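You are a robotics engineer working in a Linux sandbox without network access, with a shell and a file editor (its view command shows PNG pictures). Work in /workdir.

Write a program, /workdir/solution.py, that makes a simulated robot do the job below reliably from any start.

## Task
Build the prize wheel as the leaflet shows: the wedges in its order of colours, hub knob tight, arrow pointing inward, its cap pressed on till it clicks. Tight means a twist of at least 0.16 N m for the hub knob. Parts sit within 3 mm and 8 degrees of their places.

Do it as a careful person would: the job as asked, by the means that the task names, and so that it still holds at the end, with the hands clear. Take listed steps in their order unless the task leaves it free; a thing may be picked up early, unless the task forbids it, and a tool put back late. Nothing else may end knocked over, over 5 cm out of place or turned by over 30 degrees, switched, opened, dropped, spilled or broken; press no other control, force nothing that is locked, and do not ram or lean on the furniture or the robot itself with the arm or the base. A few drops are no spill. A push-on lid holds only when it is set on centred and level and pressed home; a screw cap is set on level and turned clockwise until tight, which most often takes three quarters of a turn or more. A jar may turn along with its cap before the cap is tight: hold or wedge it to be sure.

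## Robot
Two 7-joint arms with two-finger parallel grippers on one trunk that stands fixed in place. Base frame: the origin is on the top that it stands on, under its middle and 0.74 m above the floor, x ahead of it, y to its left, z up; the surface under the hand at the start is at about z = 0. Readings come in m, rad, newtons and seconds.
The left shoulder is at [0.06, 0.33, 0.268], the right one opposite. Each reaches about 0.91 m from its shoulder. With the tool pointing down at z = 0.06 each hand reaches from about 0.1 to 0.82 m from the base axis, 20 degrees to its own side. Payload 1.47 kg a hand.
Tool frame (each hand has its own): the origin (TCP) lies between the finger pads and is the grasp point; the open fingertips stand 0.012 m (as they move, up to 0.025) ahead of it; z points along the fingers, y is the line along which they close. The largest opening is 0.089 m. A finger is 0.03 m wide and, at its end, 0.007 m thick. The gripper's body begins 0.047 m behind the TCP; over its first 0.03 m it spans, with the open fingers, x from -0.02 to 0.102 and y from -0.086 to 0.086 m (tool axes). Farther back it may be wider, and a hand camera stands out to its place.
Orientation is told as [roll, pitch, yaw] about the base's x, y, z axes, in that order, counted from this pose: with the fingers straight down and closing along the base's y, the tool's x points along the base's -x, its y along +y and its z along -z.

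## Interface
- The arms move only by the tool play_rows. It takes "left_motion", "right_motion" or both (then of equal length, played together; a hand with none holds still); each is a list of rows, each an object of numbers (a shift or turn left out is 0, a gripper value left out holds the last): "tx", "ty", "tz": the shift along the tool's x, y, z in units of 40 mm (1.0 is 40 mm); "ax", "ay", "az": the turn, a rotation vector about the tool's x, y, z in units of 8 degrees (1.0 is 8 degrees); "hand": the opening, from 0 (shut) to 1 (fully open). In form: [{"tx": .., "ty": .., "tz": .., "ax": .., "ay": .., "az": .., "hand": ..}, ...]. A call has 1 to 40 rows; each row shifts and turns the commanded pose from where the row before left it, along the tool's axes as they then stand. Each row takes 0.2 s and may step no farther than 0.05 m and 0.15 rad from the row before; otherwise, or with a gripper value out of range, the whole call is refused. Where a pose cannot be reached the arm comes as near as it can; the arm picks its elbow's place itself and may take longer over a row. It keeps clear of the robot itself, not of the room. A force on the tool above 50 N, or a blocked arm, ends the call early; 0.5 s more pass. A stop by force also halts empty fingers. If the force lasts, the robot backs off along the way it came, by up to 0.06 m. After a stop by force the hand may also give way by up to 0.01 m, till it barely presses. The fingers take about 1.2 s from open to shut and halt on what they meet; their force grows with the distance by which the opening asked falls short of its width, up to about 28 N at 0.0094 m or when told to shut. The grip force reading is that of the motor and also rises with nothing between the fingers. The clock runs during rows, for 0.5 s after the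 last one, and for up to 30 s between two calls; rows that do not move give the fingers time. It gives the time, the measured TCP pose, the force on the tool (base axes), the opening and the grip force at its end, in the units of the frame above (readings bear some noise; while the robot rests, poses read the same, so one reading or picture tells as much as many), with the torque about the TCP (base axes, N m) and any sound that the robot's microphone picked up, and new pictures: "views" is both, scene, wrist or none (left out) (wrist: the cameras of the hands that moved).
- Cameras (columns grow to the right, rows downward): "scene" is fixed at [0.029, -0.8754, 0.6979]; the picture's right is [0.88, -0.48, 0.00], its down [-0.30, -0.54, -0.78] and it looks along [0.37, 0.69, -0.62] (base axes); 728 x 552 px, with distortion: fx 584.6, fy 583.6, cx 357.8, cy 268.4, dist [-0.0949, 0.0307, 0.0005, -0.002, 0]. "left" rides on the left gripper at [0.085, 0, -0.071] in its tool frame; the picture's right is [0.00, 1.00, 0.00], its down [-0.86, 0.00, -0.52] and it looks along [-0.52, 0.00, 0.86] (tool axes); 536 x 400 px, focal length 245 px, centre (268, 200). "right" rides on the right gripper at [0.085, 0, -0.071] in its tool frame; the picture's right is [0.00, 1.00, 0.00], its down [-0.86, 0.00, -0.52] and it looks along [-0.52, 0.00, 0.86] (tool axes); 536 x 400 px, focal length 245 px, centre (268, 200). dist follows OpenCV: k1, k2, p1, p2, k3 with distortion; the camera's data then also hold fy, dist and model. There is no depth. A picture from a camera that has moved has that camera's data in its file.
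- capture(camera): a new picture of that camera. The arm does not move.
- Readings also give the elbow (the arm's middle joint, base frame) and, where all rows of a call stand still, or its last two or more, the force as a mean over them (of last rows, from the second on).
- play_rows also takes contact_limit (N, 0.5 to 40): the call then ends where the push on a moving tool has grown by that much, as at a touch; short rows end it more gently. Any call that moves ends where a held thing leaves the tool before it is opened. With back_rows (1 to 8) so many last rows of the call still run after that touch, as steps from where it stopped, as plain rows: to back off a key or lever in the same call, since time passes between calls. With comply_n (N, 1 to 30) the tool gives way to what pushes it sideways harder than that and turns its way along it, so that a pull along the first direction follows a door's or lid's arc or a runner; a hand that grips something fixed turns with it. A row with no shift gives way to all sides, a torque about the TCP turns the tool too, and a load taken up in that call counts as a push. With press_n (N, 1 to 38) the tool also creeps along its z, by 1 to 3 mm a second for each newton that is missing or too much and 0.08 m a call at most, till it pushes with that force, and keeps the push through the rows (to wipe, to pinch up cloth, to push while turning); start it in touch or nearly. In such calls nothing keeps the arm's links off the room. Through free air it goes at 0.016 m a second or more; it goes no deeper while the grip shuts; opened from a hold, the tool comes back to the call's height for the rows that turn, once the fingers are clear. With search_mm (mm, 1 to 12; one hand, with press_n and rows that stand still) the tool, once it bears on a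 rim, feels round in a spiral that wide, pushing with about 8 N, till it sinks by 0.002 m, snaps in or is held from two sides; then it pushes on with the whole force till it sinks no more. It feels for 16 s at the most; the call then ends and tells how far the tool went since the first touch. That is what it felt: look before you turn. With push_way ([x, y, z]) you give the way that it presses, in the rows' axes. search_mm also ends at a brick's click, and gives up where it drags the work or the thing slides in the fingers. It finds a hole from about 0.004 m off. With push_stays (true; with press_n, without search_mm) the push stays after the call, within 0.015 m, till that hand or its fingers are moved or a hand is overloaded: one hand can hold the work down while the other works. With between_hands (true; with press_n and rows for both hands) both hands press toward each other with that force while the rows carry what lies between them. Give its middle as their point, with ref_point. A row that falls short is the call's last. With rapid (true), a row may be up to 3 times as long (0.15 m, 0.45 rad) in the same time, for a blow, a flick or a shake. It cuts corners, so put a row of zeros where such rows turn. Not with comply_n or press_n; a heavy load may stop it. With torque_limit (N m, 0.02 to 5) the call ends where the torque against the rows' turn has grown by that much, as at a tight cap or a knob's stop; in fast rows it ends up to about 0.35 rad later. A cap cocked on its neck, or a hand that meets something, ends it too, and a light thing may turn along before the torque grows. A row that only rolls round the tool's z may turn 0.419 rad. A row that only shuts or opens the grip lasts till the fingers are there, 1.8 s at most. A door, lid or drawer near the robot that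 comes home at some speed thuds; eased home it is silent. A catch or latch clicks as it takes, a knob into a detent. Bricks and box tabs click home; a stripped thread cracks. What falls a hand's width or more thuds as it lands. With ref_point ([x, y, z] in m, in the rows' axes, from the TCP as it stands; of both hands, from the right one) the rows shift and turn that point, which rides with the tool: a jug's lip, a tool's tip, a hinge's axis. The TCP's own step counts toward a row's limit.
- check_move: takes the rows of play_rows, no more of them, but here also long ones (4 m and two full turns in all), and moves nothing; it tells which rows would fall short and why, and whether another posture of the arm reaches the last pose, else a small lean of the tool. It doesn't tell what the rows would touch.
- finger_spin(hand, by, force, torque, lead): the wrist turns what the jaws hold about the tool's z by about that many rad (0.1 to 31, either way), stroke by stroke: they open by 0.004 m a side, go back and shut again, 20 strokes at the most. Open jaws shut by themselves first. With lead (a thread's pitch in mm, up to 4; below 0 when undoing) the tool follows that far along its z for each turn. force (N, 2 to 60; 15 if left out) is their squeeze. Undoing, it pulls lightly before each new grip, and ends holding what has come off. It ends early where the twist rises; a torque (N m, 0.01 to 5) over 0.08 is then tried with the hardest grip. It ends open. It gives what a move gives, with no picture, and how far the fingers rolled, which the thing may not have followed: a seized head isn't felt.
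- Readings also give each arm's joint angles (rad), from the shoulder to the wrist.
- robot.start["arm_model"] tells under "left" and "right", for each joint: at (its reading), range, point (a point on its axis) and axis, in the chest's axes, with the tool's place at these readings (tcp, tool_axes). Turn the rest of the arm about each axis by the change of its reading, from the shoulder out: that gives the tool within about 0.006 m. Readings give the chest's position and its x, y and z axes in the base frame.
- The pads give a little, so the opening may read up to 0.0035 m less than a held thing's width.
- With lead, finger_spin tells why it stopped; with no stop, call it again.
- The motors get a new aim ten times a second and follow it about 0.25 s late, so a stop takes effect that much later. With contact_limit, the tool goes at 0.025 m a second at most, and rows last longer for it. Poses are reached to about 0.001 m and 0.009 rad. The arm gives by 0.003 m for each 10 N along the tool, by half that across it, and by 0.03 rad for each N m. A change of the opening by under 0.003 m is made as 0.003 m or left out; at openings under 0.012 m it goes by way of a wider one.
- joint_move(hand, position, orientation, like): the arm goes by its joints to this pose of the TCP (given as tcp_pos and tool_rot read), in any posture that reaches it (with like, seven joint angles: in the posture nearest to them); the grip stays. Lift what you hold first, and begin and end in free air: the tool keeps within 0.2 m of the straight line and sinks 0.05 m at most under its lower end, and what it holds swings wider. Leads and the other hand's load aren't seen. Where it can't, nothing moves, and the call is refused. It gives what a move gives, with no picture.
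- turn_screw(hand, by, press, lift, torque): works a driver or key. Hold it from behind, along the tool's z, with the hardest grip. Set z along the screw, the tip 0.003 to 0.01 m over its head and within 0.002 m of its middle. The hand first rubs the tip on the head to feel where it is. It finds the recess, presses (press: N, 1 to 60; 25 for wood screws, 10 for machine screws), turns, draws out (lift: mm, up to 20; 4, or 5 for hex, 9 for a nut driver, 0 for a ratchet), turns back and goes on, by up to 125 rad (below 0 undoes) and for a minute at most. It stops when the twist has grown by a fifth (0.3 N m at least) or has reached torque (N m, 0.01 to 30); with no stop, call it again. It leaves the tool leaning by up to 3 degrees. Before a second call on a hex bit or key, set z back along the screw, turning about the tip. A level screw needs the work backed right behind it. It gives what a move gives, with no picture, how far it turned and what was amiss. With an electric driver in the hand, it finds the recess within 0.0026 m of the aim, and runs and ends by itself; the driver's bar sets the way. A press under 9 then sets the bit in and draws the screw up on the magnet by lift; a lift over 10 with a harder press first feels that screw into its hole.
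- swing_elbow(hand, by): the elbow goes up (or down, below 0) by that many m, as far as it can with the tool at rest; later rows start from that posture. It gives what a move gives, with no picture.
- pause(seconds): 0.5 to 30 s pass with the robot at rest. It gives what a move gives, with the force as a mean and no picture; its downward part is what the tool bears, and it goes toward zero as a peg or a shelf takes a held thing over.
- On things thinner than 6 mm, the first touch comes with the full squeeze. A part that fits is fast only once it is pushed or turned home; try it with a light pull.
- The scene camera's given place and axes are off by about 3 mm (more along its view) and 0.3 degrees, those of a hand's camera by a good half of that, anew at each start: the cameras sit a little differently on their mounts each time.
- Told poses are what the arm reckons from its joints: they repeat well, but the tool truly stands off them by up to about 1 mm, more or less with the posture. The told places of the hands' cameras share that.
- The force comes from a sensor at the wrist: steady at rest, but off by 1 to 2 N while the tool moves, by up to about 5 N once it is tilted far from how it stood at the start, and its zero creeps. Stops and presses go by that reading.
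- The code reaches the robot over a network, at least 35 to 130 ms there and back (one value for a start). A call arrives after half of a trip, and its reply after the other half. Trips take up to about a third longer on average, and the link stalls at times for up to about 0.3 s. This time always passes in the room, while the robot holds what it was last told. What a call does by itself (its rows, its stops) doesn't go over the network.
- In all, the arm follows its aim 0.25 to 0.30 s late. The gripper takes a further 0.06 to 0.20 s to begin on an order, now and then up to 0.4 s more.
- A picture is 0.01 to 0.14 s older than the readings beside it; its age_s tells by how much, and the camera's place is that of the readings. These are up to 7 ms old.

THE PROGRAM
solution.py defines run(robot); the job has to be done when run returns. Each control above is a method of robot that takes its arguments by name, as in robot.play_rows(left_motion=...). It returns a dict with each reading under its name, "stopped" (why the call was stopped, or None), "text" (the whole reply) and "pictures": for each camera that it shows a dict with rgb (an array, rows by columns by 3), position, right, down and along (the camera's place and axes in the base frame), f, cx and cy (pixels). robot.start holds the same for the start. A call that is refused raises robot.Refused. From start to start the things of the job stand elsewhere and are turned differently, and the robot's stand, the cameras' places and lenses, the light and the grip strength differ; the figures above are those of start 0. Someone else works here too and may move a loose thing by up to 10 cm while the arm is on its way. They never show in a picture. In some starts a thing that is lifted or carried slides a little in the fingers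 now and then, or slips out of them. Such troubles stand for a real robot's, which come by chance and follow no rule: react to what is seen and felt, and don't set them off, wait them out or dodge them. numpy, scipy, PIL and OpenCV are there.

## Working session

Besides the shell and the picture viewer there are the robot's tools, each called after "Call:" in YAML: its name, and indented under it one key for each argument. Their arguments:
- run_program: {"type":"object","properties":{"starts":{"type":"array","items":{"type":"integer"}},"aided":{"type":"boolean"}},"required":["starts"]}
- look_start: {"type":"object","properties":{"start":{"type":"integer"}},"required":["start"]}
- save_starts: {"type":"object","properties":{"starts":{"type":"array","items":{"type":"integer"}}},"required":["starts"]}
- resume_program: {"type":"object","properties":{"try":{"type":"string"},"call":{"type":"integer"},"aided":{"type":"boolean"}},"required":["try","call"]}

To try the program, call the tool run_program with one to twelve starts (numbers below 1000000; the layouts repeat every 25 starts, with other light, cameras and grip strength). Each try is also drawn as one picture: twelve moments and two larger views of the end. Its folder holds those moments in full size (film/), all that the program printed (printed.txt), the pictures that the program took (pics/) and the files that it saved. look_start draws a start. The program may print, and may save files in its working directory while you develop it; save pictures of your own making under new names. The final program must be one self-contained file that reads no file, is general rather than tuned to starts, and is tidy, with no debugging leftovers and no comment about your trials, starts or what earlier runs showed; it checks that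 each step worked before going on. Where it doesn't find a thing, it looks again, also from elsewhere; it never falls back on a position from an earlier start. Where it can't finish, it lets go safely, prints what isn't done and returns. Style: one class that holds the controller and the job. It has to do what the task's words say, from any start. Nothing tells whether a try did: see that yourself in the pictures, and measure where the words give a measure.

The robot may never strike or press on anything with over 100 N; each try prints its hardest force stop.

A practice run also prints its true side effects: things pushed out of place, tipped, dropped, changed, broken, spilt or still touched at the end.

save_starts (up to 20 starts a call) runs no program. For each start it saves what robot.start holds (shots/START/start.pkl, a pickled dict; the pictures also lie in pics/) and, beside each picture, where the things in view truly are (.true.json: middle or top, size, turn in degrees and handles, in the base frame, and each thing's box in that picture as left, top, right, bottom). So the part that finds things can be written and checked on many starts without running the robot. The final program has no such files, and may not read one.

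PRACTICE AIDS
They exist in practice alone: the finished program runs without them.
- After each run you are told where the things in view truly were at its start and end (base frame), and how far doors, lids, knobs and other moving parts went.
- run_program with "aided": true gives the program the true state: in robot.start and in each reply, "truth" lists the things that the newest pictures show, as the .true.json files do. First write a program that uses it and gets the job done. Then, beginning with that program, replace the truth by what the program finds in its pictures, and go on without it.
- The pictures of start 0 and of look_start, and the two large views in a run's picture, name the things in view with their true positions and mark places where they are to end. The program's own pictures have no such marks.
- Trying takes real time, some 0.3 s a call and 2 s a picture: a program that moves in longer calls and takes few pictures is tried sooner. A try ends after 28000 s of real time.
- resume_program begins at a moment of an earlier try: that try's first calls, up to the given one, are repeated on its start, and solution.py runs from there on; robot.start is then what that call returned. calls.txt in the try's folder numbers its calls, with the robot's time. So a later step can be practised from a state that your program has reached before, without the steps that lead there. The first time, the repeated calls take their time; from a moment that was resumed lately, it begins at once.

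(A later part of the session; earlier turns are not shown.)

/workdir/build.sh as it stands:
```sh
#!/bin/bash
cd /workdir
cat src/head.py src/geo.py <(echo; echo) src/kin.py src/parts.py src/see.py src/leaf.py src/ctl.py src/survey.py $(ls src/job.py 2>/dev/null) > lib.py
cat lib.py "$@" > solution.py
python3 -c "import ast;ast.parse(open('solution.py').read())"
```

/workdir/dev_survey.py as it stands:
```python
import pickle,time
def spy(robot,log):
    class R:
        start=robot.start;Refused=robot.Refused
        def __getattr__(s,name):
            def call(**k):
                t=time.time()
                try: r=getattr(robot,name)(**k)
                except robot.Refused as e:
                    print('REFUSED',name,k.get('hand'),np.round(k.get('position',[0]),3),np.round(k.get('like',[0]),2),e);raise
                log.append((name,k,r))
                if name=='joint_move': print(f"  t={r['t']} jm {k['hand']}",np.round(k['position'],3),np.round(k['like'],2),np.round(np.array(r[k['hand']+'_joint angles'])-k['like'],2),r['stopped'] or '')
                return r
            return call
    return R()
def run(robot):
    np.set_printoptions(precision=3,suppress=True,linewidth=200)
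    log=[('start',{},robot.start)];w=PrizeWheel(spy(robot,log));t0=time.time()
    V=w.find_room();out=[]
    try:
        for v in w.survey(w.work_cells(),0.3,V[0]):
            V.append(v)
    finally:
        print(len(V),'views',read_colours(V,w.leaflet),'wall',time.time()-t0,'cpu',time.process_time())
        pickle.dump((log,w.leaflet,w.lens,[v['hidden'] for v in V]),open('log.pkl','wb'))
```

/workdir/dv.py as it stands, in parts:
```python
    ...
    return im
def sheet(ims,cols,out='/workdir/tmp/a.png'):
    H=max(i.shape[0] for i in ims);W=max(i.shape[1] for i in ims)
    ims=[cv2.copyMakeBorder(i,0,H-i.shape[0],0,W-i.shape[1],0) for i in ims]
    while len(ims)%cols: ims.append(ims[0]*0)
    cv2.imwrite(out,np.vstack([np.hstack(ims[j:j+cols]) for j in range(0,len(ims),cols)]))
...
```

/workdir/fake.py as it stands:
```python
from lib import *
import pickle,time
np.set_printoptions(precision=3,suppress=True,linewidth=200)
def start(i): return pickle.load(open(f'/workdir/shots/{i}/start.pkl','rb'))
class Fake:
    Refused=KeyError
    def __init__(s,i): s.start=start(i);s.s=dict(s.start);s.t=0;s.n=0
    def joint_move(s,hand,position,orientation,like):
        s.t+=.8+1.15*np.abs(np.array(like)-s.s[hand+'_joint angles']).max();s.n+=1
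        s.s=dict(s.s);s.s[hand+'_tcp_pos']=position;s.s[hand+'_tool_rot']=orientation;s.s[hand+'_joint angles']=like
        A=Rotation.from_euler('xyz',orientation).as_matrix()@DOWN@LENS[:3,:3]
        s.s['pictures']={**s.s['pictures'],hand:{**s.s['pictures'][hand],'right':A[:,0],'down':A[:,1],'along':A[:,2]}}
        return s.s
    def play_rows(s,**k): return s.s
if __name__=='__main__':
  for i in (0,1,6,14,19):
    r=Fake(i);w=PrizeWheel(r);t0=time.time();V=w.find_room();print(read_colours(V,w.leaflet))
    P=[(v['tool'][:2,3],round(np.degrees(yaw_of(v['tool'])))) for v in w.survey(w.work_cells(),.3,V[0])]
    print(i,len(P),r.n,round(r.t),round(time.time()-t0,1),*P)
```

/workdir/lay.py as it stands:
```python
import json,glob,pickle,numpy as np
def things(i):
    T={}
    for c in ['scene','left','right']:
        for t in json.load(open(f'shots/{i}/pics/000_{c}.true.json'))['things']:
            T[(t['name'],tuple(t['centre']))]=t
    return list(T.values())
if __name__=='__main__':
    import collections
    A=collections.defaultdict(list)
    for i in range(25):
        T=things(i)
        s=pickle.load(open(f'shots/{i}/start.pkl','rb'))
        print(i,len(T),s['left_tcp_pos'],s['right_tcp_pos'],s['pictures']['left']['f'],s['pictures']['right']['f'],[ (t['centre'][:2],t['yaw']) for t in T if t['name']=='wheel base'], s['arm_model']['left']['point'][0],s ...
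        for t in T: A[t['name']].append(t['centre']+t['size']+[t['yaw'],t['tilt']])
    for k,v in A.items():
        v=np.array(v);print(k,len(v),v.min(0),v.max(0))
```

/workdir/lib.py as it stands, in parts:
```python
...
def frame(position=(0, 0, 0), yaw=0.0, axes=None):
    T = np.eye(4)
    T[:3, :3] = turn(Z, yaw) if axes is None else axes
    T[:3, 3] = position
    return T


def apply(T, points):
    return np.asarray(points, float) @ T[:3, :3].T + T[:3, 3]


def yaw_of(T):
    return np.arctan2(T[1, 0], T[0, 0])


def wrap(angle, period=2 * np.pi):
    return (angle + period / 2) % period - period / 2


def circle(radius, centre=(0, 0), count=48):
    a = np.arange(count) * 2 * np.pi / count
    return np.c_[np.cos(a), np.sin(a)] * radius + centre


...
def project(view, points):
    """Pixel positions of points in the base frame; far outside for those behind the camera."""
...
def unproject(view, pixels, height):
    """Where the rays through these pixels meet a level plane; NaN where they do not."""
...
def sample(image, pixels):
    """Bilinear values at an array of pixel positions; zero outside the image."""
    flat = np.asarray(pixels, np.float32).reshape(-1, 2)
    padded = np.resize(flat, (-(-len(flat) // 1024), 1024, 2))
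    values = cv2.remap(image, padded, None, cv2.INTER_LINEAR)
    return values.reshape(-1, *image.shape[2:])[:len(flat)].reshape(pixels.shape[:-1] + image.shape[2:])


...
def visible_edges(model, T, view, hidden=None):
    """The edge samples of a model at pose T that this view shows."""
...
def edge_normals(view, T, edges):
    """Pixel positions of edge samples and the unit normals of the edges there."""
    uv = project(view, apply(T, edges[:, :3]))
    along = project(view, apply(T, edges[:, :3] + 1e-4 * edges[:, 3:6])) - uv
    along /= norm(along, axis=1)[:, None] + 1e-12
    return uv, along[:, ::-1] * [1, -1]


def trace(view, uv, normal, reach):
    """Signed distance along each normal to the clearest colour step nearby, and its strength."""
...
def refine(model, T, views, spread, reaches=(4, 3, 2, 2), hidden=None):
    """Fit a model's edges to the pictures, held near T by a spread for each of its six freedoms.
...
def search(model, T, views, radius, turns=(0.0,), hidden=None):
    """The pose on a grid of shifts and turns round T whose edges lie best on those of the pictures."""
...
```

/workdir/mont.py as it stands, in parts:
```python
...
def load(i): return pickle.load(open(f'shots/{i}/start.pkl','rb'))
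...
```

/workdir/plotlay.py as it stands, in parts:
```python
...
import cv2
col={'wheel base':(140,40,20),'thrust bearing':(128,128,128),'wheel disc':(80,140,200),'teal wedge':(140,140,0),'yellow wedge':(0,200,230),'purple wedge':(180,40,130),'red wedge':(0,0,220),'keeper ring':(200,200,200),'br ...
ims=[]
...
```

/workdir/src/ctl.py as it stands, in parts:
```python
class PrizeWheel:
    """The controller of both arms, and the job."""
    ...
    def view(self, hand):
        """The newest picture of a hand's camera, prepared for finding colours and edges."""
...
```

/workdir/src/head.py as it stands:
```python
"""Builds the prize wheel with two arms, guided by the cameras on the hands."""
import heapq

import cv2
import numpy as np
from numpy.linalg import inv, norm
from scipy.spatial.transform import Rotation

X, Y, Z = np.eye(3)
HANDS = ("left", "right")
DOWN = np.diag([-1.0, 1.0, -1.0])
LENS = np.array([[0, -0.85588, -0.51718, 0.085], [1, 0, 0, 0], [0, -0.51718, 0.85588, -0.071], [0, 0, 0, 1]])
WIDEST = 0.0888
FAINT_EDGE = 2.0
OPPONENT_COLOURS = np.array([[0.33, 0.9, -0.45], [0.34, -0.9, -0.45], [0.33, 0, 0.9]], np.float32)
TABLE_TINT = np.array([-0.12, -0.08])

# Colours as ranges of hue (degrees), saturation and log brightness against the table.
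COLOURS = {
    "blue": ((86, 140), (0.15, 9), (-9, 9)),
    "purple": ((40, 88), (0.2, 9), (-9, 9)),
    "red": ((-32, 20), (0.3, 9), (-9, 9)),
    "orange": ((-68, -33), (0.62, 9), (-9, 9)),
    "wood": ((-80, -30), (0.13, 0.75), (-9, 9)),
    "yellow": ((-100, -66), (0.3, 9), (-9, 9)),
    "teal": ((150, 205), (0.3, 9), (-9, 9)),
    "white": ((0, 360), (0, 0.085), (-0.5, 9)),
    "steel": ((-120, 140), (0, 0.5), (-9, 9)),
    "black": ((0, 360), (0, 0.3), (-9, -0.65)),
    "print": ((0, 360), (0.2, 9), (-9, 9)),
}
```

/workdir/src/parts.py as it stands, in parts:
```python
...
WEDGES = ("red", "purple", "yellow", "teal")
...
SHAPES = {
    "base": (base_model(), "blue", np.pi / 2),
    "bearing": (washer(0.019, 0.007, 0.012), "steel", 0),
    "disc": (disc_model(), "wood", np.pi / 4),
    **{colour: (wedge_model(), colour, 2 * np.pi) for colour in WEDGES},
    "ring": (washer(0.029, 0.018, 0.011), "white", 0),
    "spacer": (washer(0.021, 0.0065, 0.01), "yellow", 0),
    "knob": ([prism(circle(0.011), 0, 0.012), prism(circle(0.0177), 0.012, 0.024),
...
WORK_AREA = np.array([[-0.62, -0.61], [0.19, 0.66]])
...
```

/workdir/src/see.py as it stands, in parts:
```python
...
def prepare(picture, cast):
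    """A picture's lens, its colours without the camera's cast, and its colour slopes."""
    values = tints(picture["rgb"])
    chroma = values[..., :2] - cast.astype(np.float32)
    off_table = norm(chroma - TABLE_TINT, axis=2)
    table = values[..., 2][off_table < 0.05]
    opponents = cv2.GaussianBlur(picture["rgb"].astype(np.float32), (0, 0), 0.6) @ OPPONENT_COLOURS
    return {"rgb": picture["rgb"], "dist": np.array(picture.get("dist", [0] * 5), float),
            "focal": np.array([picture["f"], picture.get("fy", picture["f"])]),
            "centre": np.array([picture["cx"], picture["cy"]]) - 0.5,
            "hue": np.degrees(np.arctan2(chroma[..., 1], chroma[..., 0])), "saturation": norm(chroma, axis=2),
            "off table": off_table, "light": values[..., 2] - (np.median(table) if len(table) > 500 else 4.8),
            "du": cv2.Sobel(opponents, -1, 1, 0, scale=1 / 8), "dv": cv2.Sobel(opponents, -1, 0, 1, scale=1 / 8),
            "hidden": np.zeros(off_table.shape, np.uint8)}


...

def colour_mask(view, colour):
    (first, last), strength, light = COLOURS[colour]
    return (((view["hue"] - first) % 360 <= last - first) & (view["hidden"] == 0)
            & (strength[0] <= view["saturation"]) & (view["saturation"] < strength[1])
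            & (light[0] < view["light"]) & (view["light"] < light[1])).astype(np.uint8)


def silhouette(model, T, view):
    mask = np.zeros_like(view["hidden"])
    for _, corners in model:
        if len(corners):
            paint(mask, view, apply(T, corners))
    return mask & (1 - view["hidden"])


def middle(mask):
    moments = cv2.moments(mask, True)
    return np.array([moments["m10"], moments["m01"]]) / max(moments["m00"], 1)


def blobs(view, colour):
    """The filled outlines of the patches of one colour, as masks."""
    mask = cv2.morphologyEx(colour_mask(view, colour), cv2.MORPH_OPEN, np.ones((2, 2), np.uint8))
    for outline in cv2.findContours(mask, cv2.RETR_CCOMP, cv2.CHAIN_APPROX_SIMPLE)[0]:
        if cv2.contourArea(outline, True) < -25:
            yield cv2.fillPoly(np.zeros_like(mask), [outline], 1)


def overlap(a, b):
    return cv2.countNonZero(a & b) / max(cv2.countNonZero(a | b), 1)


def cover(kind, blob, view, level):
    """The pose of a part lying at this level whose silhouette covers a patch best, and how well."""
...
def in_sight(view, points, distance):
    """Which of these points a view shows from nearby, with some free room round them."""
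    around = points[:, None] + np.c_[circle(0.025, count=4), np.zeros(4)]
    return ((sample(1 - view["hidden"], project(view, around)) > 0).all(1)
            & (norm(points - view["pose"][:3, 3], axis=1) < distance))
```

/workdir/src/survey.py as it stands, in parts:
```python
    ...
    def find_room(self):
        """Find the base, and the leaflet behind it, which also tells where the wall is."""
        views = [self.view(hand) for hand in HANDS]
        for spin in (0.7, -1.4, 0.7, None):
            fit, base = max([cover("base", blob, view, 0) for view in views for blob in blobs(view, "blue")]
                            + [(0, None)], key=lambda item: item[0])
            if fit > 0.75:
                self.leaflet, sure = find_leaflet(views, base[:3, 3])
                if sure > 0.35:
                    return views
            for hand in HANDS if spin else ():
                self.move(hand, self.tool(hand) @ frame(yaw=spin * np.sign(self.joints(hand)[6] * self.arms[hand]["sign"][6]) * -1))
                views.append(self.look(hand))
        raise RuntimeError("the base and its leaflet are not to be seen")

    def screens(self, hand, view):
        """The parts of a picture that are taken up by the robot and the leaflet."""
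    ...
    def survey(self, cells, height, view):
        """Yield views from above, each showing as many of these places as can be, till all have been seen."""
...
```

```bash
cd /workdir && cat > ds.py <<'E'
from fake import *
from lay import things
import glob
NAME={'wheel base':'base','thrust bearing':'bearing','wheel disc':'disc','keeper ring':'ring','brass spacer':'spacer','pointer post':'post','pointer arrow':'arrow','hub knob':'knob','pointer cap':'cap',**{c+' wedge':c for c in WEDGES}}
def tpose(t):
    k=NAME.get(t['name'],t['name']);T=frame([*t['centre'][:2],t['foot_top_z'][0]],np.radians(t['yaw']))
    if k in WEDGES: T=T@frame([.0878-.0605,0,0])
    if k=='arrow': T=T@frame([.02,0,0],np.pi)
    return k,T
def dedupe(L): return list({(t['name'],tuple(t['centre'])):t for t in L}.values())
def views_of(log,w=None):
    class R: start=log[0][2]
    w=PrizeWheel(R);V=w.find_room()
    for v,h in zip(V,HANDS): v['hidden']|=w.screens(h,v);v['hand']=h
    for n,k,r in log[1:]:
        w.state=r
        for h in (r.get('pictures') or {}):
            if h in HANDS: v=w.view(h);v['hidden']|=w.screens(h,v);v['hand']=h;V.append(v)
    return w,V
def dataset():
    D={}
    for i in range(25): D[i]=([('start',{},start(i))],things(i))
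    for f in sorted(glob.glob('runs/006_*/log.pkl')):
        i=int(f.split('start')[1].split('/')[0]);log=pickle.load(open(f,'rb'))[0]
        D[i]=(log,dedupe(things(i)+[t for _,_,r in log for t in r.get('truth',[])]))
    return D
def sheet(ims,cols,out='/workdir/tmp/a.png'):
    H=max(i.shape[0] for i in ims);W=max(i.shape[1] for i in ims)
    ims=[cv2.copyMakeBorder(i,0,H-i.shape[0],0,W-i.shape[1],0) for i in ims]
    while len(ims)%cols: ims.append(ims[0]*0)
    cv2.imwrite(out,np.vstack([np.hstack(ims[j:j+cols]) for j in range(0,len(ims),cols)]))
def overlay(v,model,T,px=200,text='',size=None,dots=True):
    e=visible_edges(model,T,v)
    if len(e)==0: return np.zeros((px,px,3),np.uint8)
    uv,n=edge_normals(v,T,e);c=(uv.min(0)+uv.max(0))/2;size=size or int(np.ptp(uv,axis=0).max()*1.3+14);sc=px/size
    M=np.array([[sc,0,px/2-c[0]*sc],[0,sc,px/2-c[1]*sc]])
    im=cv2.warpAffine((255*(v['rgb'][:,:,::-1]/255.)**.75).astype(np.uint8),M,(px,px),flags=cv2.INTER_CUBIC)
    o,s=trace(v,uv,n,2)
    for p,oo,ss in list(zip(uv,o,s))[::2 if px<300 else 1]*dots:
        q=M@[*p,1];cv2.circle(im,(int(q[0]*16),int(q[1]*16)),12,(0,255,0) if abs(oo)<.9 and ss>FAINT_EDGE else (0,0,255),-1,cv2.LINE_AA,4)
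    for k,t in enumerate(text.split('\n')): cv2.putText(im,t,(2,12+13*k),0,.42,(0,0,0),3);cv2.putText(im,t,(2,12+13*k),0,.42,(255,255,255),1)
    return im
if __name__=='__main__':
    D=dataset();out={}
    for i,(log,tr) in D.items():
        w,V=views_of(log);tr=[tpose(t) for t in tr];out[i]=(w.leaflet,V,tr)
        if len(log)>1: print(i,len(V),[(k,apply(inv(w.leaflet),T[:3,3])[:2].round(2).tolist()) for k,T in tr if k not in SHAPES],[k for k in SHAPES if k not in dict(tr)],[(inv(LENS)@w.lens[h])[:3,3]*1e3 for h in HANDS])
    pickle.dump(out,open('tmp/ds.pkl','wb'))
    import collections
    S=collections.defaultdict(list)
    for i,(L,V,tr) in out.items():
        for k,T in tr:
            if k not in SHAPES: continue
            for v in V:
                if in_sight(v,T[None,:3,3],.6)[0]:
                    m=cv2.erode(silhouette(SHAPES[k][0],T,v),np.ones((3,3),np.uint8))>0
                    if m.sum()<10: continue
                    a=np.radians(v['hue'][m]);s=v['saturation'][m];c=np.median(np.c_[s*np.cos(a),s*np.sin(a)],0)
                    S[k].append((wrap(np.arctan2(c[1],c[0])-.9)*57.3+51.6,norm(c),np.median(v['light'][m]),np.median(v['off table'][m]),colour_mask(v,SHAPES[k][1])[m].mean()))
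    for k,a in S.items():
        a=np.array(a);print(k,len(a),*[n+str(np.percentile(a[:,j],[0,5,50,95,100]).round(2 if j else 0).tolist()) for j,n in enumerate(['hue','sat','L','off','frac'])])
E
python3 ds.py
```

```text
0 11 [] ['cap'] [array([-0.343,  0.579, -0.744]), array([-0.041, -0.154, -0.729])]
1 9 [] [] [array([-0.052, -0.007, -0.829]), array([-0.263, -0.758, -4.871])]
14 12 [] ['cap'] [array([-1.883, -0.608, -0.952]), array([0.522, 0.666, 0.666])]
21 10 [] [] [array([-0.926,  0.022,  0.478]), array([1.432, 0.445, 1.492])]
base 53 hue[101.0, 101.0, 104.0, 105.0, 106.0] sat[0.37, 0.41, 0.48, 0.51, 0.55] L[-0.71, -0.68, -0.55, -0.47, -0.43] off[0.44, 0.48, 0.54, 0.57, 0.61] frac[0.97, 0.98, 0.99, 1.0, 1.0]
bearing 19 hue[-104.0, -94.0, 121.0, 194.0, 226.0] sat[0.02, 0.02, 0.05, 0.11, 0.16] L[-0.87, -0.69, -0.23, 0.54, 0.63] off[0.12, 0.12, 0.15, 0.16, 0.18] frac[0.14, 0.37, 0.77, 0.95, 0.96]
disc 37 hue[-59.0, -58.0, -56.0, -53.0, -53.0] sat[0.29, 0.32, 0.37, 0.4, 0.41] L[-0.5, -0.48, -0.21, -0.05, -0.01] off[0.33, 0.35, 0.39, 0.43, 0.44] frac[0.91, 0.98, 1.0, 1.0, 1.0]
teal 61 hue[170.0, 172.0, 176.0, 178.0, 178.0] sat[0.26, 0.31, 0.58, 0.7, 0.71] L[-0.87, -0.73, -0.38, -0.11, 0.0] off[0.19, 0.22, 0.47, 0.59, 0.6] frac[0.11, 0.56, 0.78, 0.82, 0.83]
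yellow 34 hue[-85.0, -84.0, -80.0, -77.0, -76.0] sat[0.51, 0.52, 0.81, 1.03, 1.07] L[-0.59, -0.44, -0.08, 0.09, 0.11] off[0.48, 0.49, 0.77, 0.98, 1.02] frac[0.93, 0.94, 0.95, 0.96, 0.96]
purple 64 hue[68.0, 68.0, 69.0, 71.0, 75.0] sat[0.35, 0.37, 0.48, 0.53, 0.55] L[-0.77, -0.48, -0.16, 0.03, 0.09] off[0.47, 0.5, 0.61, 0.66, 0.67] frac[0.76, 0.78, 0.82, 0.86, 0.87]
red 47 hue[-14.0, -13.0, -9.0, -6.0, -5.0] sat[0.44, 0.51, 0.74, 0.85, 0.89] L[-0.63, -0.58, -0.37, -0.18, 0.05] off[0.56, 0.63, 0.85, 0.96, 1.0] frac[0.78, 0.8, 0.85, 0.87, 0.89]
ring 14 hue[-81.0, -81.0, 157.0, 209.0, 219.0] sat[0.02, 0.02, 0.04, 0.05, 0.05] L[-0.28, -0.24, 0.16, 0.36, 0.37] off[0.11, 0.12, 0.13, 0.14, 0.15] frac[0.61, 0.61, 0.65, 0.79, 0.79]
spacer 20 hue[-86.0, -80.0, -76.0, -61.0, 170.0] sat[0.03, 0.3, 0.99, 1.15, 1.16] L[-1.16, -0.97, -0.54, 0.52, 0.52] off[0.14, 0.29, 0.95, 1.11, 1.12] frac[0.01, 0.5, 0.96, 1.0, 1.0]
post 47 hue[-74.0, -71.0, -67.0, -62.0, -58.0] sat[0.28, 0.29, 0.32, 0.39, 0.4] L[-1.09, -0.97, -0.63, -0.39, -0.35] off[0.29, 0.3, 0.33, 0.38, 0.4] frac[0.77, 0.81, 0.91, 0.96, 1.0]
arrow 24 hue[-65.0, -62.0, -53.0, -42.0, -41.0] sat[0.42, 0.62, 0.88, 0.97, 0.99] L[-0.55, -0.46, -0.28, -0.06, 0.06] off[0.47, 0.67, 0.9, 0.98, 1.01] frac[0.03, 0.52, 0.82, 0.95, 0.96]
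knob 21 hue[-19.0, 78.0, 141.0, 218.0, 224.0] sat[0.0, 0.02, 0.03, 0.08, 0.1] L[-1.31, -1.18, -1.0, -0.61, -0.5] off[0.1, 0.1, 0.15, 0.16, 0.16] frac[0.39, 0.46, 0.97, 1.0, 1.0]
cap 9 hue[-105.0, -105.0, -59.0, 225.0, 228.0] sat[0.0, 0.01, 0.02, 0.03, 0.03] L[0.12, 0.14, 0.25, 0.4, 0.42] off[0.12, 0.12, 0.14, 0.15, 0.15] frac[0.82, 0.84, 0.92, 1.0, 1.0]
```

```bash
cd /workdir && python3 - <<'E'
import re
s=open('src/head.py').read()
a=s.index('COLOURS = {');b=s.index('}\n',a)+2
s=s[:a]+'''COLOURS = {
    "blue": ((86, 140), (0.15, 9), (-9, 9)),
    "purple": ((45, 88), (0.18, 9), (-9, 9)),
    "red": ((-30, 20), (0.25, 9), (-9, 9)),
    "orange": ((-72, -32), (0.38, 9), (-9, 9)),
    "wood": ((-85, -35), (0.13, 0.6), (-9, 9)),
    "yellow": ((-100, -66), (0.25, 9), (-9, 9)),
    "brass": ((-105, -50), (0.12, 9), (-9, 9)),
    "teal": ((150, 195), (0.18, 9), (-9, 9)),
    "white": ((0, 360), (0, 0.09), (-0.6, 9)),
    "steel": ((0, 360), (0, 0.25), (-9, 9)),
    "black": ((0, 360), (0, 0.2), (-9, -0.3)),
    "print": ((0, 360), (0.2, 9), (-9, 9)),
}
'''+s[b:]
open('src/head.py','w').write(s)
s=open('src/parts.py').read().replace('0.01), "yellow", 0)','0.01), "brass", 0)');open('src/parts.py','w').write(s)
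s=open('src/see.py').read()
a=s.index('def colour_mask(');b=s.index('def silhouette(')
s=s[:a]+'''def colour_mask(view, colour):
    (first, last), (palest, fullest), (darkest, lightest) = COLOURS[colour]
    mask = (((view["hue"] - first) % 360 <= last - first) & (palest <= view["saturation"])
            & (view["saturation"] < fullest) & (darkest < view["light"]) & (view["light"] < lightest))
    if colour == "brass":
        mask |= (view["light"] > 0.35) & (view["saturation"] < palest)
    return (mask & (view["off table"] > OFF_TABLE) & (view["hidden"] == 0)).astype(np.uint8)


'''+s[b:]
a=s.index('def blobs(');b=s.index('def overlap(')
s=s[:a]+'''def blobs(mask):
    """The filled outlines of the patches in a mask, as masks of their own."""
    mask = cv2.morphologyEx(mask.astype(np.uint8), cv2.MORPH_OPEN, np.ones((3, 3), np.uint8))
    return [cv2.fillPoly(np.zeros_like(mask), [outline], 1)
            for outline in cv2.findContours(mask, cv2.RETR_CCOMP, cv2.CHAIN_APPROX_SIMPLE)[0]
            if cv2.contourArea(outline, True) < -25]


'''+s[b:]
s+='''def sightings(view, kinds, wanted, level=0.0):
    """Yield (kind, pose, score) for what looks like these kinds of part, at places that are wanted."""
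    things = blobs((view["off table"] > OFF_TABLE) & (view["hidden"] == 0))
    for kind in kinds:
        model, colour, period = SHAPES[kind]
        mask = colour_mask(view, colour)
        patches = [blob for blob in things if cv2.countNonZero(blob & mask) > 0.3 * cv2.countNonZero(blob)]
        patches += [blob for blob in blobs(mask) if all(overlap(blob, seen) < 0.8 for seen in patches)]
        for blob in patches:
            if not wanted(unproject(view, middle(blob), level)[0]):
                continue
            fit, T = cover(kind, blob, view, level)
            if fit > 0.55:
                T, support = refine(model, T, [view], [0.004, 0.004, 0.0005, 1e-4, 1e-4, 0.2 if period else 1e-4])
                shape = silhouette(model, T, view)
                whole = silhouette(model, T, {**view, "hidden": 0 * shape})
                tinted = cv2.countNonZero(shape & mask) / max(cv2.countNonZero(shape), 1)
                yield kind, T, (fit, overlap(shape, blob), support, tinted, shape.sum(), whole.sum())


'''
open('src/see.py','w').write(s)
s=open('src/head.py').read().replace('TABLE_TINT =','OFF_TABLE = 0.075\nTABLE_TINT =');open('src/head.py','w').write(s)
s=open('src/survey.py').read().replace('blobs(view, "blue")','blobs(colour_mask(view, "blue"))');open('src/survey.py','w').write(s)
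E
./build.sh dev_survey.py
cat > t5.py <<'E'
from ds import *
DS=pickle.load(open('tmp/ds.pkl','rb'));rec=[];t0=time.time();n=0
for i,(L,V,tr) in DS.items():
    def wanted(p):
        q=apply(inv(L),p)[:2];return (q>WORK_AREA[0]).all() and (q<WORK_AREA[1]).all()
    for j,v in enumerate(V):
        n+=1;hit=set()
        for k,T,sc in sightings(v,SHAPES,wanted):
            d=[norm(T[:2,3]-t[:2,3]) for _,t in tr];m=int(np.argmin(d));ok=d[m]<.012 and tr[m][0]==k and (SHAPES[k][2]<3 or abs(wrap(yaw_of(T)-yaw_of(tr[m][1])))<.3)
            if ok: hit.add(m)
            rec.append((i,j,k,T,sc,'ok' if ok else tr[m][0] if d[m]<.06 else '?',d[m]))
        for m,(k,T) in enumerate(tr):
            if k in SHAPES and m not in hit and in_sight(v,T[None,:3,3],.6)[0]: rec.append((i,j,k,T,(0,)*6,'miss',0))
print((time.time()-t0)/n);pickle.dump(rec,open('tmp/rec.pkl','wb'))
for k in SHAPES:
    a=np.array([r[4] for r in rec if r[2]==k and r[5]=='ok']);b=[(round(r[4][1]*r[4][2],2),r[5]) for r in rec if r[2]==k and r[5] not in('ok','miss')]
    print(k,len(a),'miss',sum(r[2]==k and r[5]=='miss' for r in rec),np.percentile(a[:,1]*a[:,2],[0,10,50,90]).round(2),np.percentile(a[:,1],[0,10,50]).round(2),len(b),sorted(b)[::-1][:7])
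bad=sorted([r for r in rec if r[5] not in('ok','miss')],key=lambda r:-r[4][1]*r[4][2])[:30]+[r for r in rec if r[5]=='miss'][:20]
sheet([overlay(DS[r[0]][1][r[1]],SHAPES[r[2]][0],r[3],180,f"{r[0]}.{r[1]} {r[2]} {r[5]}\n{np.round(r[4][:4],2)}") for r in bad],10)
E
python3 t5.py; python3 - <<'E'
import pickle
log=pickle.load(open('/workdir/runs/006_start0/log.pkl','rb'))[0]
print([(n,len(r.get('truth',[]))) for n,k,r in log])
E
```

```text
0.6154132343473888
base 63 miss 1 [0.11 0.3  0.54 0.67] [0.8  0.93 0.98] 10 [(np.float64(0.39), 'base'), (np.float64(0.36), 'base'), (np.float64(0.35), 'base'), (np.float64(0.22), '?'), (np.float64(0.2), '?'), (np.float64(0.16), 'base'), (np.float64(0.16), 'base')]
bearing 27 miss 0 [0.4  0.53 0.76 0.88] [0.48 0.67 0.85] 72 [(np.float64(0.63), 'post'), (np.float64(0.61), '?'), (np.float64(0.57), 'knob'), (np.float64(0.57), '?'), (np.float64(0.54), '?'), (np.float64(0.49), '?'), (np.float64(0.46), 'ring')]
disc 53 miss 0 [0.3  0.59 0.77 0.83] [0.9  0.95 0.98] 2 [(np.float64(0.5), '?'), (np.float64(0.32), 'disc')]
red 76 miss 0 [0.42 0.69 0.82 0.89] [0.64 0.85 0.9 ] 9 [(np.float64(0.71), 'red'), (np.float64(0.59), 'red'), (np.float64(0.46), 'red'), (np.float64(0.45), 'red'), (np.float64(0.41), 'red'), (np.float64(0.33), 'red'), (np.float64(0.32), 'red')]
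purple 113 miss 0 [0.56 0.68 0.82 0.89] [0.67 0.8  0.91] 13 [(np.float64(0.86), 'purple'), (np.float64(0.77), 'purple'), (np.float64(0.67), 'purple'), (np.float64(0.66), 'purple'), (np.float64(0.61), 'purple'), (np.float64(0.56), 'purple'), (np.float64(0.48), 'purple')]
yellow 44 miss 0 [0.6  0.66 0.81 0.88] [0.85 0.89 0.93] 19 [(np.float64(0.63), 'yellow'), (np.float64(0.46), 'spacer'), (np.float64(0.44), 'spacer'), (np.float64(0.42), 'post'), (np.float64(0.41), 'spacer'), (np.float64(0.41), 'spacer'), (np.float64(0.4), 'yellow')]
teal 81 miss 0 [0.49 0.74 0.84 0.91] [0.67 0.89 0.94] 12 [(np.float64(0.81), 'teal'), (np.float64(0.71), 'teal'), (np.float64(0.69), 'teal'), (np.float64(0.64), 'teal'), (np.float64(0.44), 'teal'), (np.float64(0.35), 'teal'), (np.float64(0.33), 'teal')]
ring 20 miss 0 [0.49 0.74 0.81 0.87] [0.53 0.78 0.88] 3 [(np.float64(0.33), '?'), (np.float64(0.23), 'spacer'), (np.float64(0.17), 'spacer')]
spacer 29 miss 0 [0.32 0.67 0.84 0.94] [0.65 0.8  0.93] 70 [(np.float64(0.74), 'bearing'), (np.float64(0.73), 'bearing'), (np.float64(0.58), 'post'), (np.float64(0.55), 'ring'), (np.float64(0.55), 'bearing'), (np.float64(0.52), 'bearing'), (np.float64(0.46), 'bearing')]
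knob 19 miss 7 [0.34 0.42 0.52 0.58] [0.55 0.58 0.67] 28 [(np.float64(0.64), '?'), (np.float64(0.5), 'bearing'), (np.float64(0.49), 'bearing'), (np.float64(0.48), 'bearing'), (np.float64(0.46), 'bearing'), (np.float64(0.46), 'bearing'), (np.float64(0.45), 'bearing')]
post 97 miss 0 [0.51 0.66 0.77 0.89] [0.6  0.75 0.86] 14 [(np.float64(0.56), '?'), (np.float64(0.44), 'yellow'), (np.float64(0.42), 'arrow'), (np.float64(0.41), 'arrow'), (np.float64(0.37), 'arrow'), (np.float64(0.35), 'arrow'), (np.float64(0.33), 'arrow')]
arrow 62 miss 0 [0.5  0.63 0.76 0.86] [0.69 0.74 0.82] 70 [(np.float64(0.54), 'disc'), (np.float64(0.42), 'disc'), (np.float64(0.42), 'disc'), (np.float64(0.42), '?'), (np.float64(0.41), 'post'), (np.float64(0.41), 'post'), (np.float64(0.41), 'disc')]
cap 11 miss 0 [0.59 0.65 0.7  0.78] [0.67 0.7  0.75] 59 [(np.float64(0.82), '?'), (np.float64(0.82), '?'), (np.float64(0.8), '?'), (np.float64(0.78), '?'), (np.float64(0.76), '?'), (np.float64(0.75), '?'), (np.float64(0.74), '?')]
[('start', 16), ('joint_move', 16), ('joint_move', 16), ('joint_move', 16), ('play_rows', 16), ('joint_move', 16), ('play_rows', 16), ('joint_move', 16), ('play_rows', 16), ('joint_move', 16), ('joint_move', 16), ('joint_move', 16), ('joint_move', 16), ('play_rows', 16), ('joint_move', 16), ('play_rows', 16), ('joint_move', 16), ('joint_move', 16), ('play_rows', 16), ('joint_move', 16), ('play_rows', 16), ('joint_move', 16), ('play_rows', 16), ('joint_move', 16), ('play_rows', 16)]
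```

View /workdir/tmp/a.png

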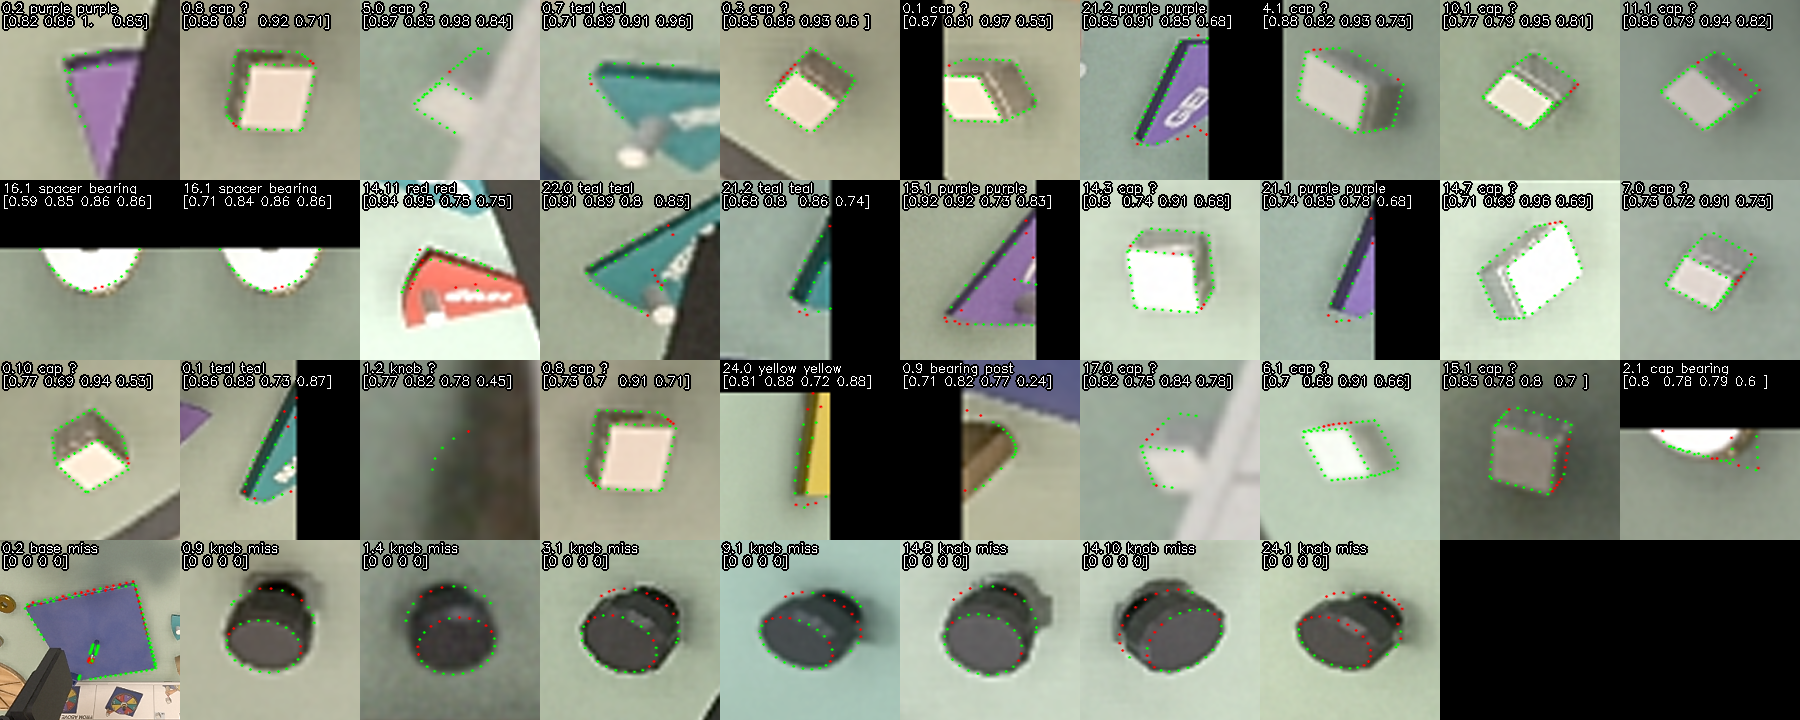

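```bash
cd /workdir && cat > t6.py <<'E'
from ds import *
DS=pickle.load(open('tmp/ds.pkl','rb'));ims=[]
L4=pickle.load(open('runs/004_start19/log.pkl','rb'))
class R: start=L4[0]
w=PrizeWheel(R)
def V(i,h='right'): w.state=L4[i];return w.view(h)
for i in (53,54,55):
  try: ims.append(overlay(V(i),SHAPES['knob'][0],frame([.192,-.156,0]),400,dots=False))
  except Exception as e: print(e)
for i in (30,31,33,34): ims.append(overlay(V(i),SHAPES['cap'][0],frame([.417,-.443,0],2.34),400,dots=False))
for i,j in((0,9),(3,1),(14,8),(24,1)):
    v=DS[i][1][j];T=dict(DS[i][2])['knob'];v2={**v,'rgb':np.dstack([(v['off table']>OFF_TABLE)*255,colour_mask(v,'black')*255,silhouette(SHAPES['knob'][0],T,v)*255]).astype(np.uint8)}
    ims.append(overlay(v2,SHAPES['knob'][0],T,400,size=60))
sheet(ims,4)
E
python3 t6.py
```

```text
'right'
```

View /workdir/tmp/a.png

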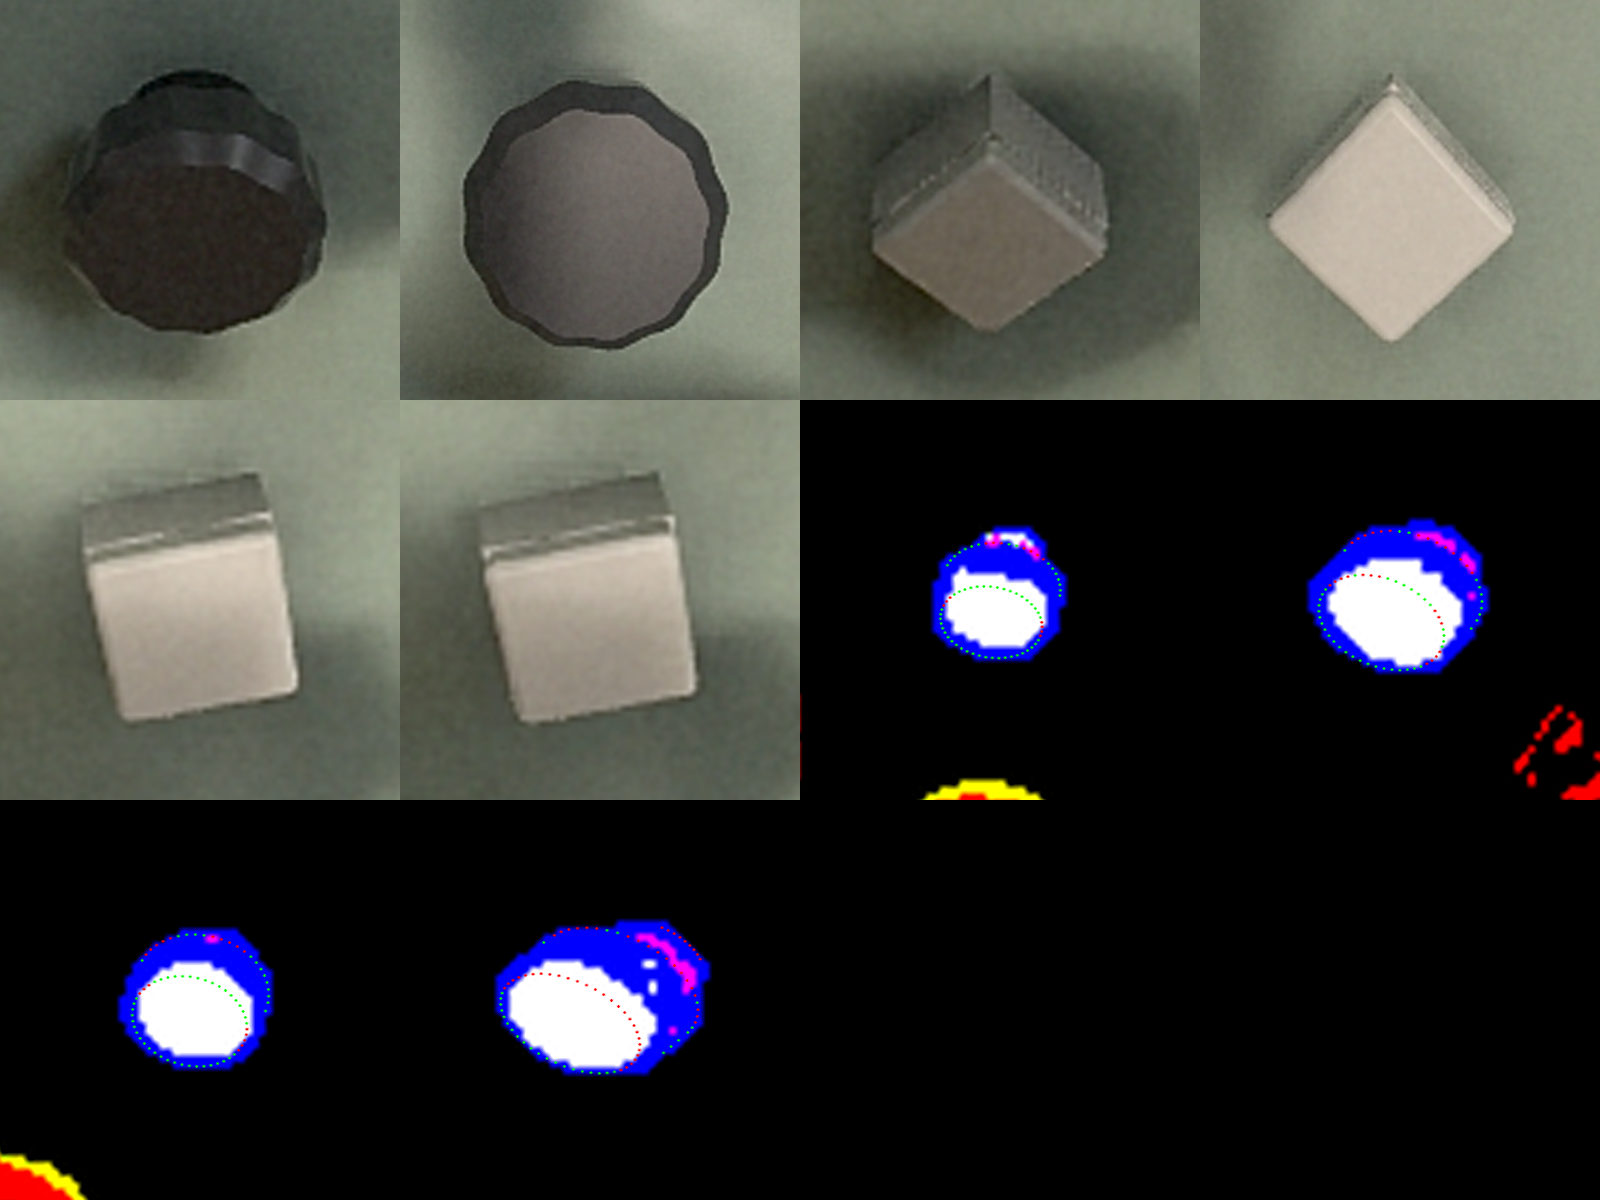

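```bash
cd /workdir && python3 - <<'E'
s=open('src/see.py').read()
a=s.index('def sightings(')
s=s[:a]+'''def shown_share(model, T, view):
    """How much of a part the view would show."""
    corners = apply(T, np.vstack([corners for _, corners in model]))
    return sample(1 - view["hidden"], project(view, corners)).mean()


def sightings(view, kinds, wanted, level=0.0):
    """Yield (kind, pose, score) for what looks like these kinds of part, at places that are wanted."""
    free = view["hidden"] == 0
    things = blobs((view["off table"] > OFF_TABLE) & free)
    for kind in kinds:
        model, colour, period = SHAPES[kind]
        mask = colour_mask(view, colour)
        patches = [blob for blob in things if cv2.countNonZero(blob & mask) > 0.3 * cv2.countNonZero(blob)]
        extra = [mask] + [(view["light"] < dark) & free for dark in (-0.5, -0.85, -1.2) if colour == "black"]
        for blob in [blob for layer in extra for blob in blobs(layer)]:
            if all(overlap(blob, seen) < 0.8 for seen in patches):
                patches.append(blob)
        for blob in patches:
            if not wanted(unproject(view, middle(blob), level)[0]):
                continue
            fit, T = cover(kind, blob, view, level)
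            if fit < 0.45:
                continue
            outline = model[:1] if kind == "base" else model
            turns = np.linspace(-0.2, 0.2, 7) if period else [0.0]
            T = search(outline, T, [view], 0.007, np.linspace(-0.4, 0.4, 31) if kind == "disc" else turns)
            T, support = refine(outline, T, [view], [0.004, 0.004, 0.0005, 1e-4, 1e-4, 0.1 if period else 1e-4], (3, 2, 2))
            shape = silhouette(model, T, view)
            tinted = cv2.countNonZero(shape & mask) / max(cv2.countNonZero(shape), 1)
            if shown_share(outline, T, view) > (0.45 if kind in ("base", "disc") else 0.8) and tinted > 0.2:
                yield kind, T, (fit, overlap(shape, blob), support, tinted, shape.sum(), 0)


'''
open('src/see.py','w').write(s)
s=open('t5.py').read()
s=s.replace("L,V,tr) in DS.items():","L,V,tr) in DS.items():\n    nocap='cap' not in dict(tr)").replace("            if ok: hit","            ok|=(nocap and k=='cap' and d[m]>.06 and sc[2]>.85)\n            if ok: hit").replace("r[4][1]*r[4][2]","float(r[4][1]**.5*r[4][2])").replace("a[:,1]*a[:,2]","a[:,1]**.5*a[:,2]")
s=s.replace("+[r for r in rec if r[5]=='miss'][:20]","+[r for r in rec if r[5]=='miss'][:10]+sorted([r for r in rec if r[5]=='ok'],key=lambda r:r[4][1]**.5*r[4][2])[:20]")
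open('t5.py','w').write(s)
E
./build.sh dev_survey.py; python3 t5.py
```

```text
0.8080624710945856
base 58 miss 5 [0.41 0.69 0.91 0.97] [0.85 0.94 0.98] 5 [(0.66, 'base'), (0.35, 'base'), (0.29, 'base'), (0.28, '?'), (0.13, 'base')]
bearing 22 miss 0 [0.67 0.72 0.85 0.91] [0.55 0.72 0.85] 60 [(0.53, 'purple'), (0.49, 'spacer'), (0.42, 'ring'), (0.42, 'knob'), (0.41, 'ring'), (0.41, 'knob'), (0.41, 'knob')]
disc 48 miss 0 [0.73 0.77 0.81 0.86] [0.9  0.97 0.98] 0 []
red 64 miss 1 [0.53 0.73 0.86 0.92] [0.65 0.86 0.91] 5 [(0.49, 'red'), (0.39, 'red'), (0.36, 'red'), (0.34, 'red'), (0.32, 'red')]
purple 102 miss 0 [0.64 0.74 0.86 0.9 ] [0.67 0.8  0.91] 4 [(0.57, 'purple'), (0.53, 'purple'), (0.41, 'purple'), (0.4, 'purple')]
yellow 39 miss 0 [0.63 0.69 0.85 0.92] [0.88 0.89 0.93] 31 [(0.53, 'post'), (0.48, 'post'), (0.48, '?'), (0.43, 'post'), (0.41, 'yellow'), (0.41, 'spacer'), (0.37, 'yellow')]
teal 75 miss 0 [0.6  0.78 0.88 0.94] [0.67 0.91 0.94] 3 [(0.24, 'ring'), (0.08, 'ring'), (0.0, '?')]
ring 19 miss 0 [0.67 0.82 0.86 0.91] [0.53 0.8  0.88] 7 [(0.38, 'bearing'), (0.31, 'spacer'), (0.3, 'spacer'), (0.28, 'bearing'), (0.26, 'bearing'), (0.22, 'bearing'), (0.13, 'ring')]
spacer 22 miss 0 [0.71 0.75 0.9  0.96] [0.78 0.87 0.93] 79 [(0.58, 'bearing'), (0.55, 'bearing'), (0.51, 'ring'), (0.48, 'bearing'), (0.48, 'bearing'), (0.46, 'bearing'), (0.43, 'arrow')]
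knob 55 miss 1 [0.36 0.43 0.58 0.71] [0.44 0.51 0.72] 23 [(0.57, 'ring'), (0.56, 'bearing'), (0.55, 'bearing'), (0.53, 'bearing'), (0.52, 'ring'), (0.52, 'bearing'), (0.51, 'bearing')]
post 76 miss 3 [0.68 0.76 0.85 0.93] [0.71 0.76 0.86] 13 [(0.43, 'arrow'), (0.4, 'arrow'), (0.39, 'arrow'), (0.37, 'yellow'), (0.37, 'arrow'), (0.32, 'arrow'), (0.32, 'arrow')]
arrow 52 miss 1 [0.59 0.68 0.84 0.9 ] [0.47 0.73 0.81] 71 [(0.55, '?'), (0.54, 'disc'), (0.51, 'disc'), (0.49, 'post'), (0.48, 'disc'), (0.46, 'post'), (0.45, 'disc')]
cap 28 miss 0 [0.69 0.71 0.79 0.86] [0.5  0.6  0.74] 31 [(0.7, '?'), (0.69, '?'), (0.68, '?'), (0.65, '?'), (0.57, '?'), (0.56, '?'), (0.55, '?')]
```

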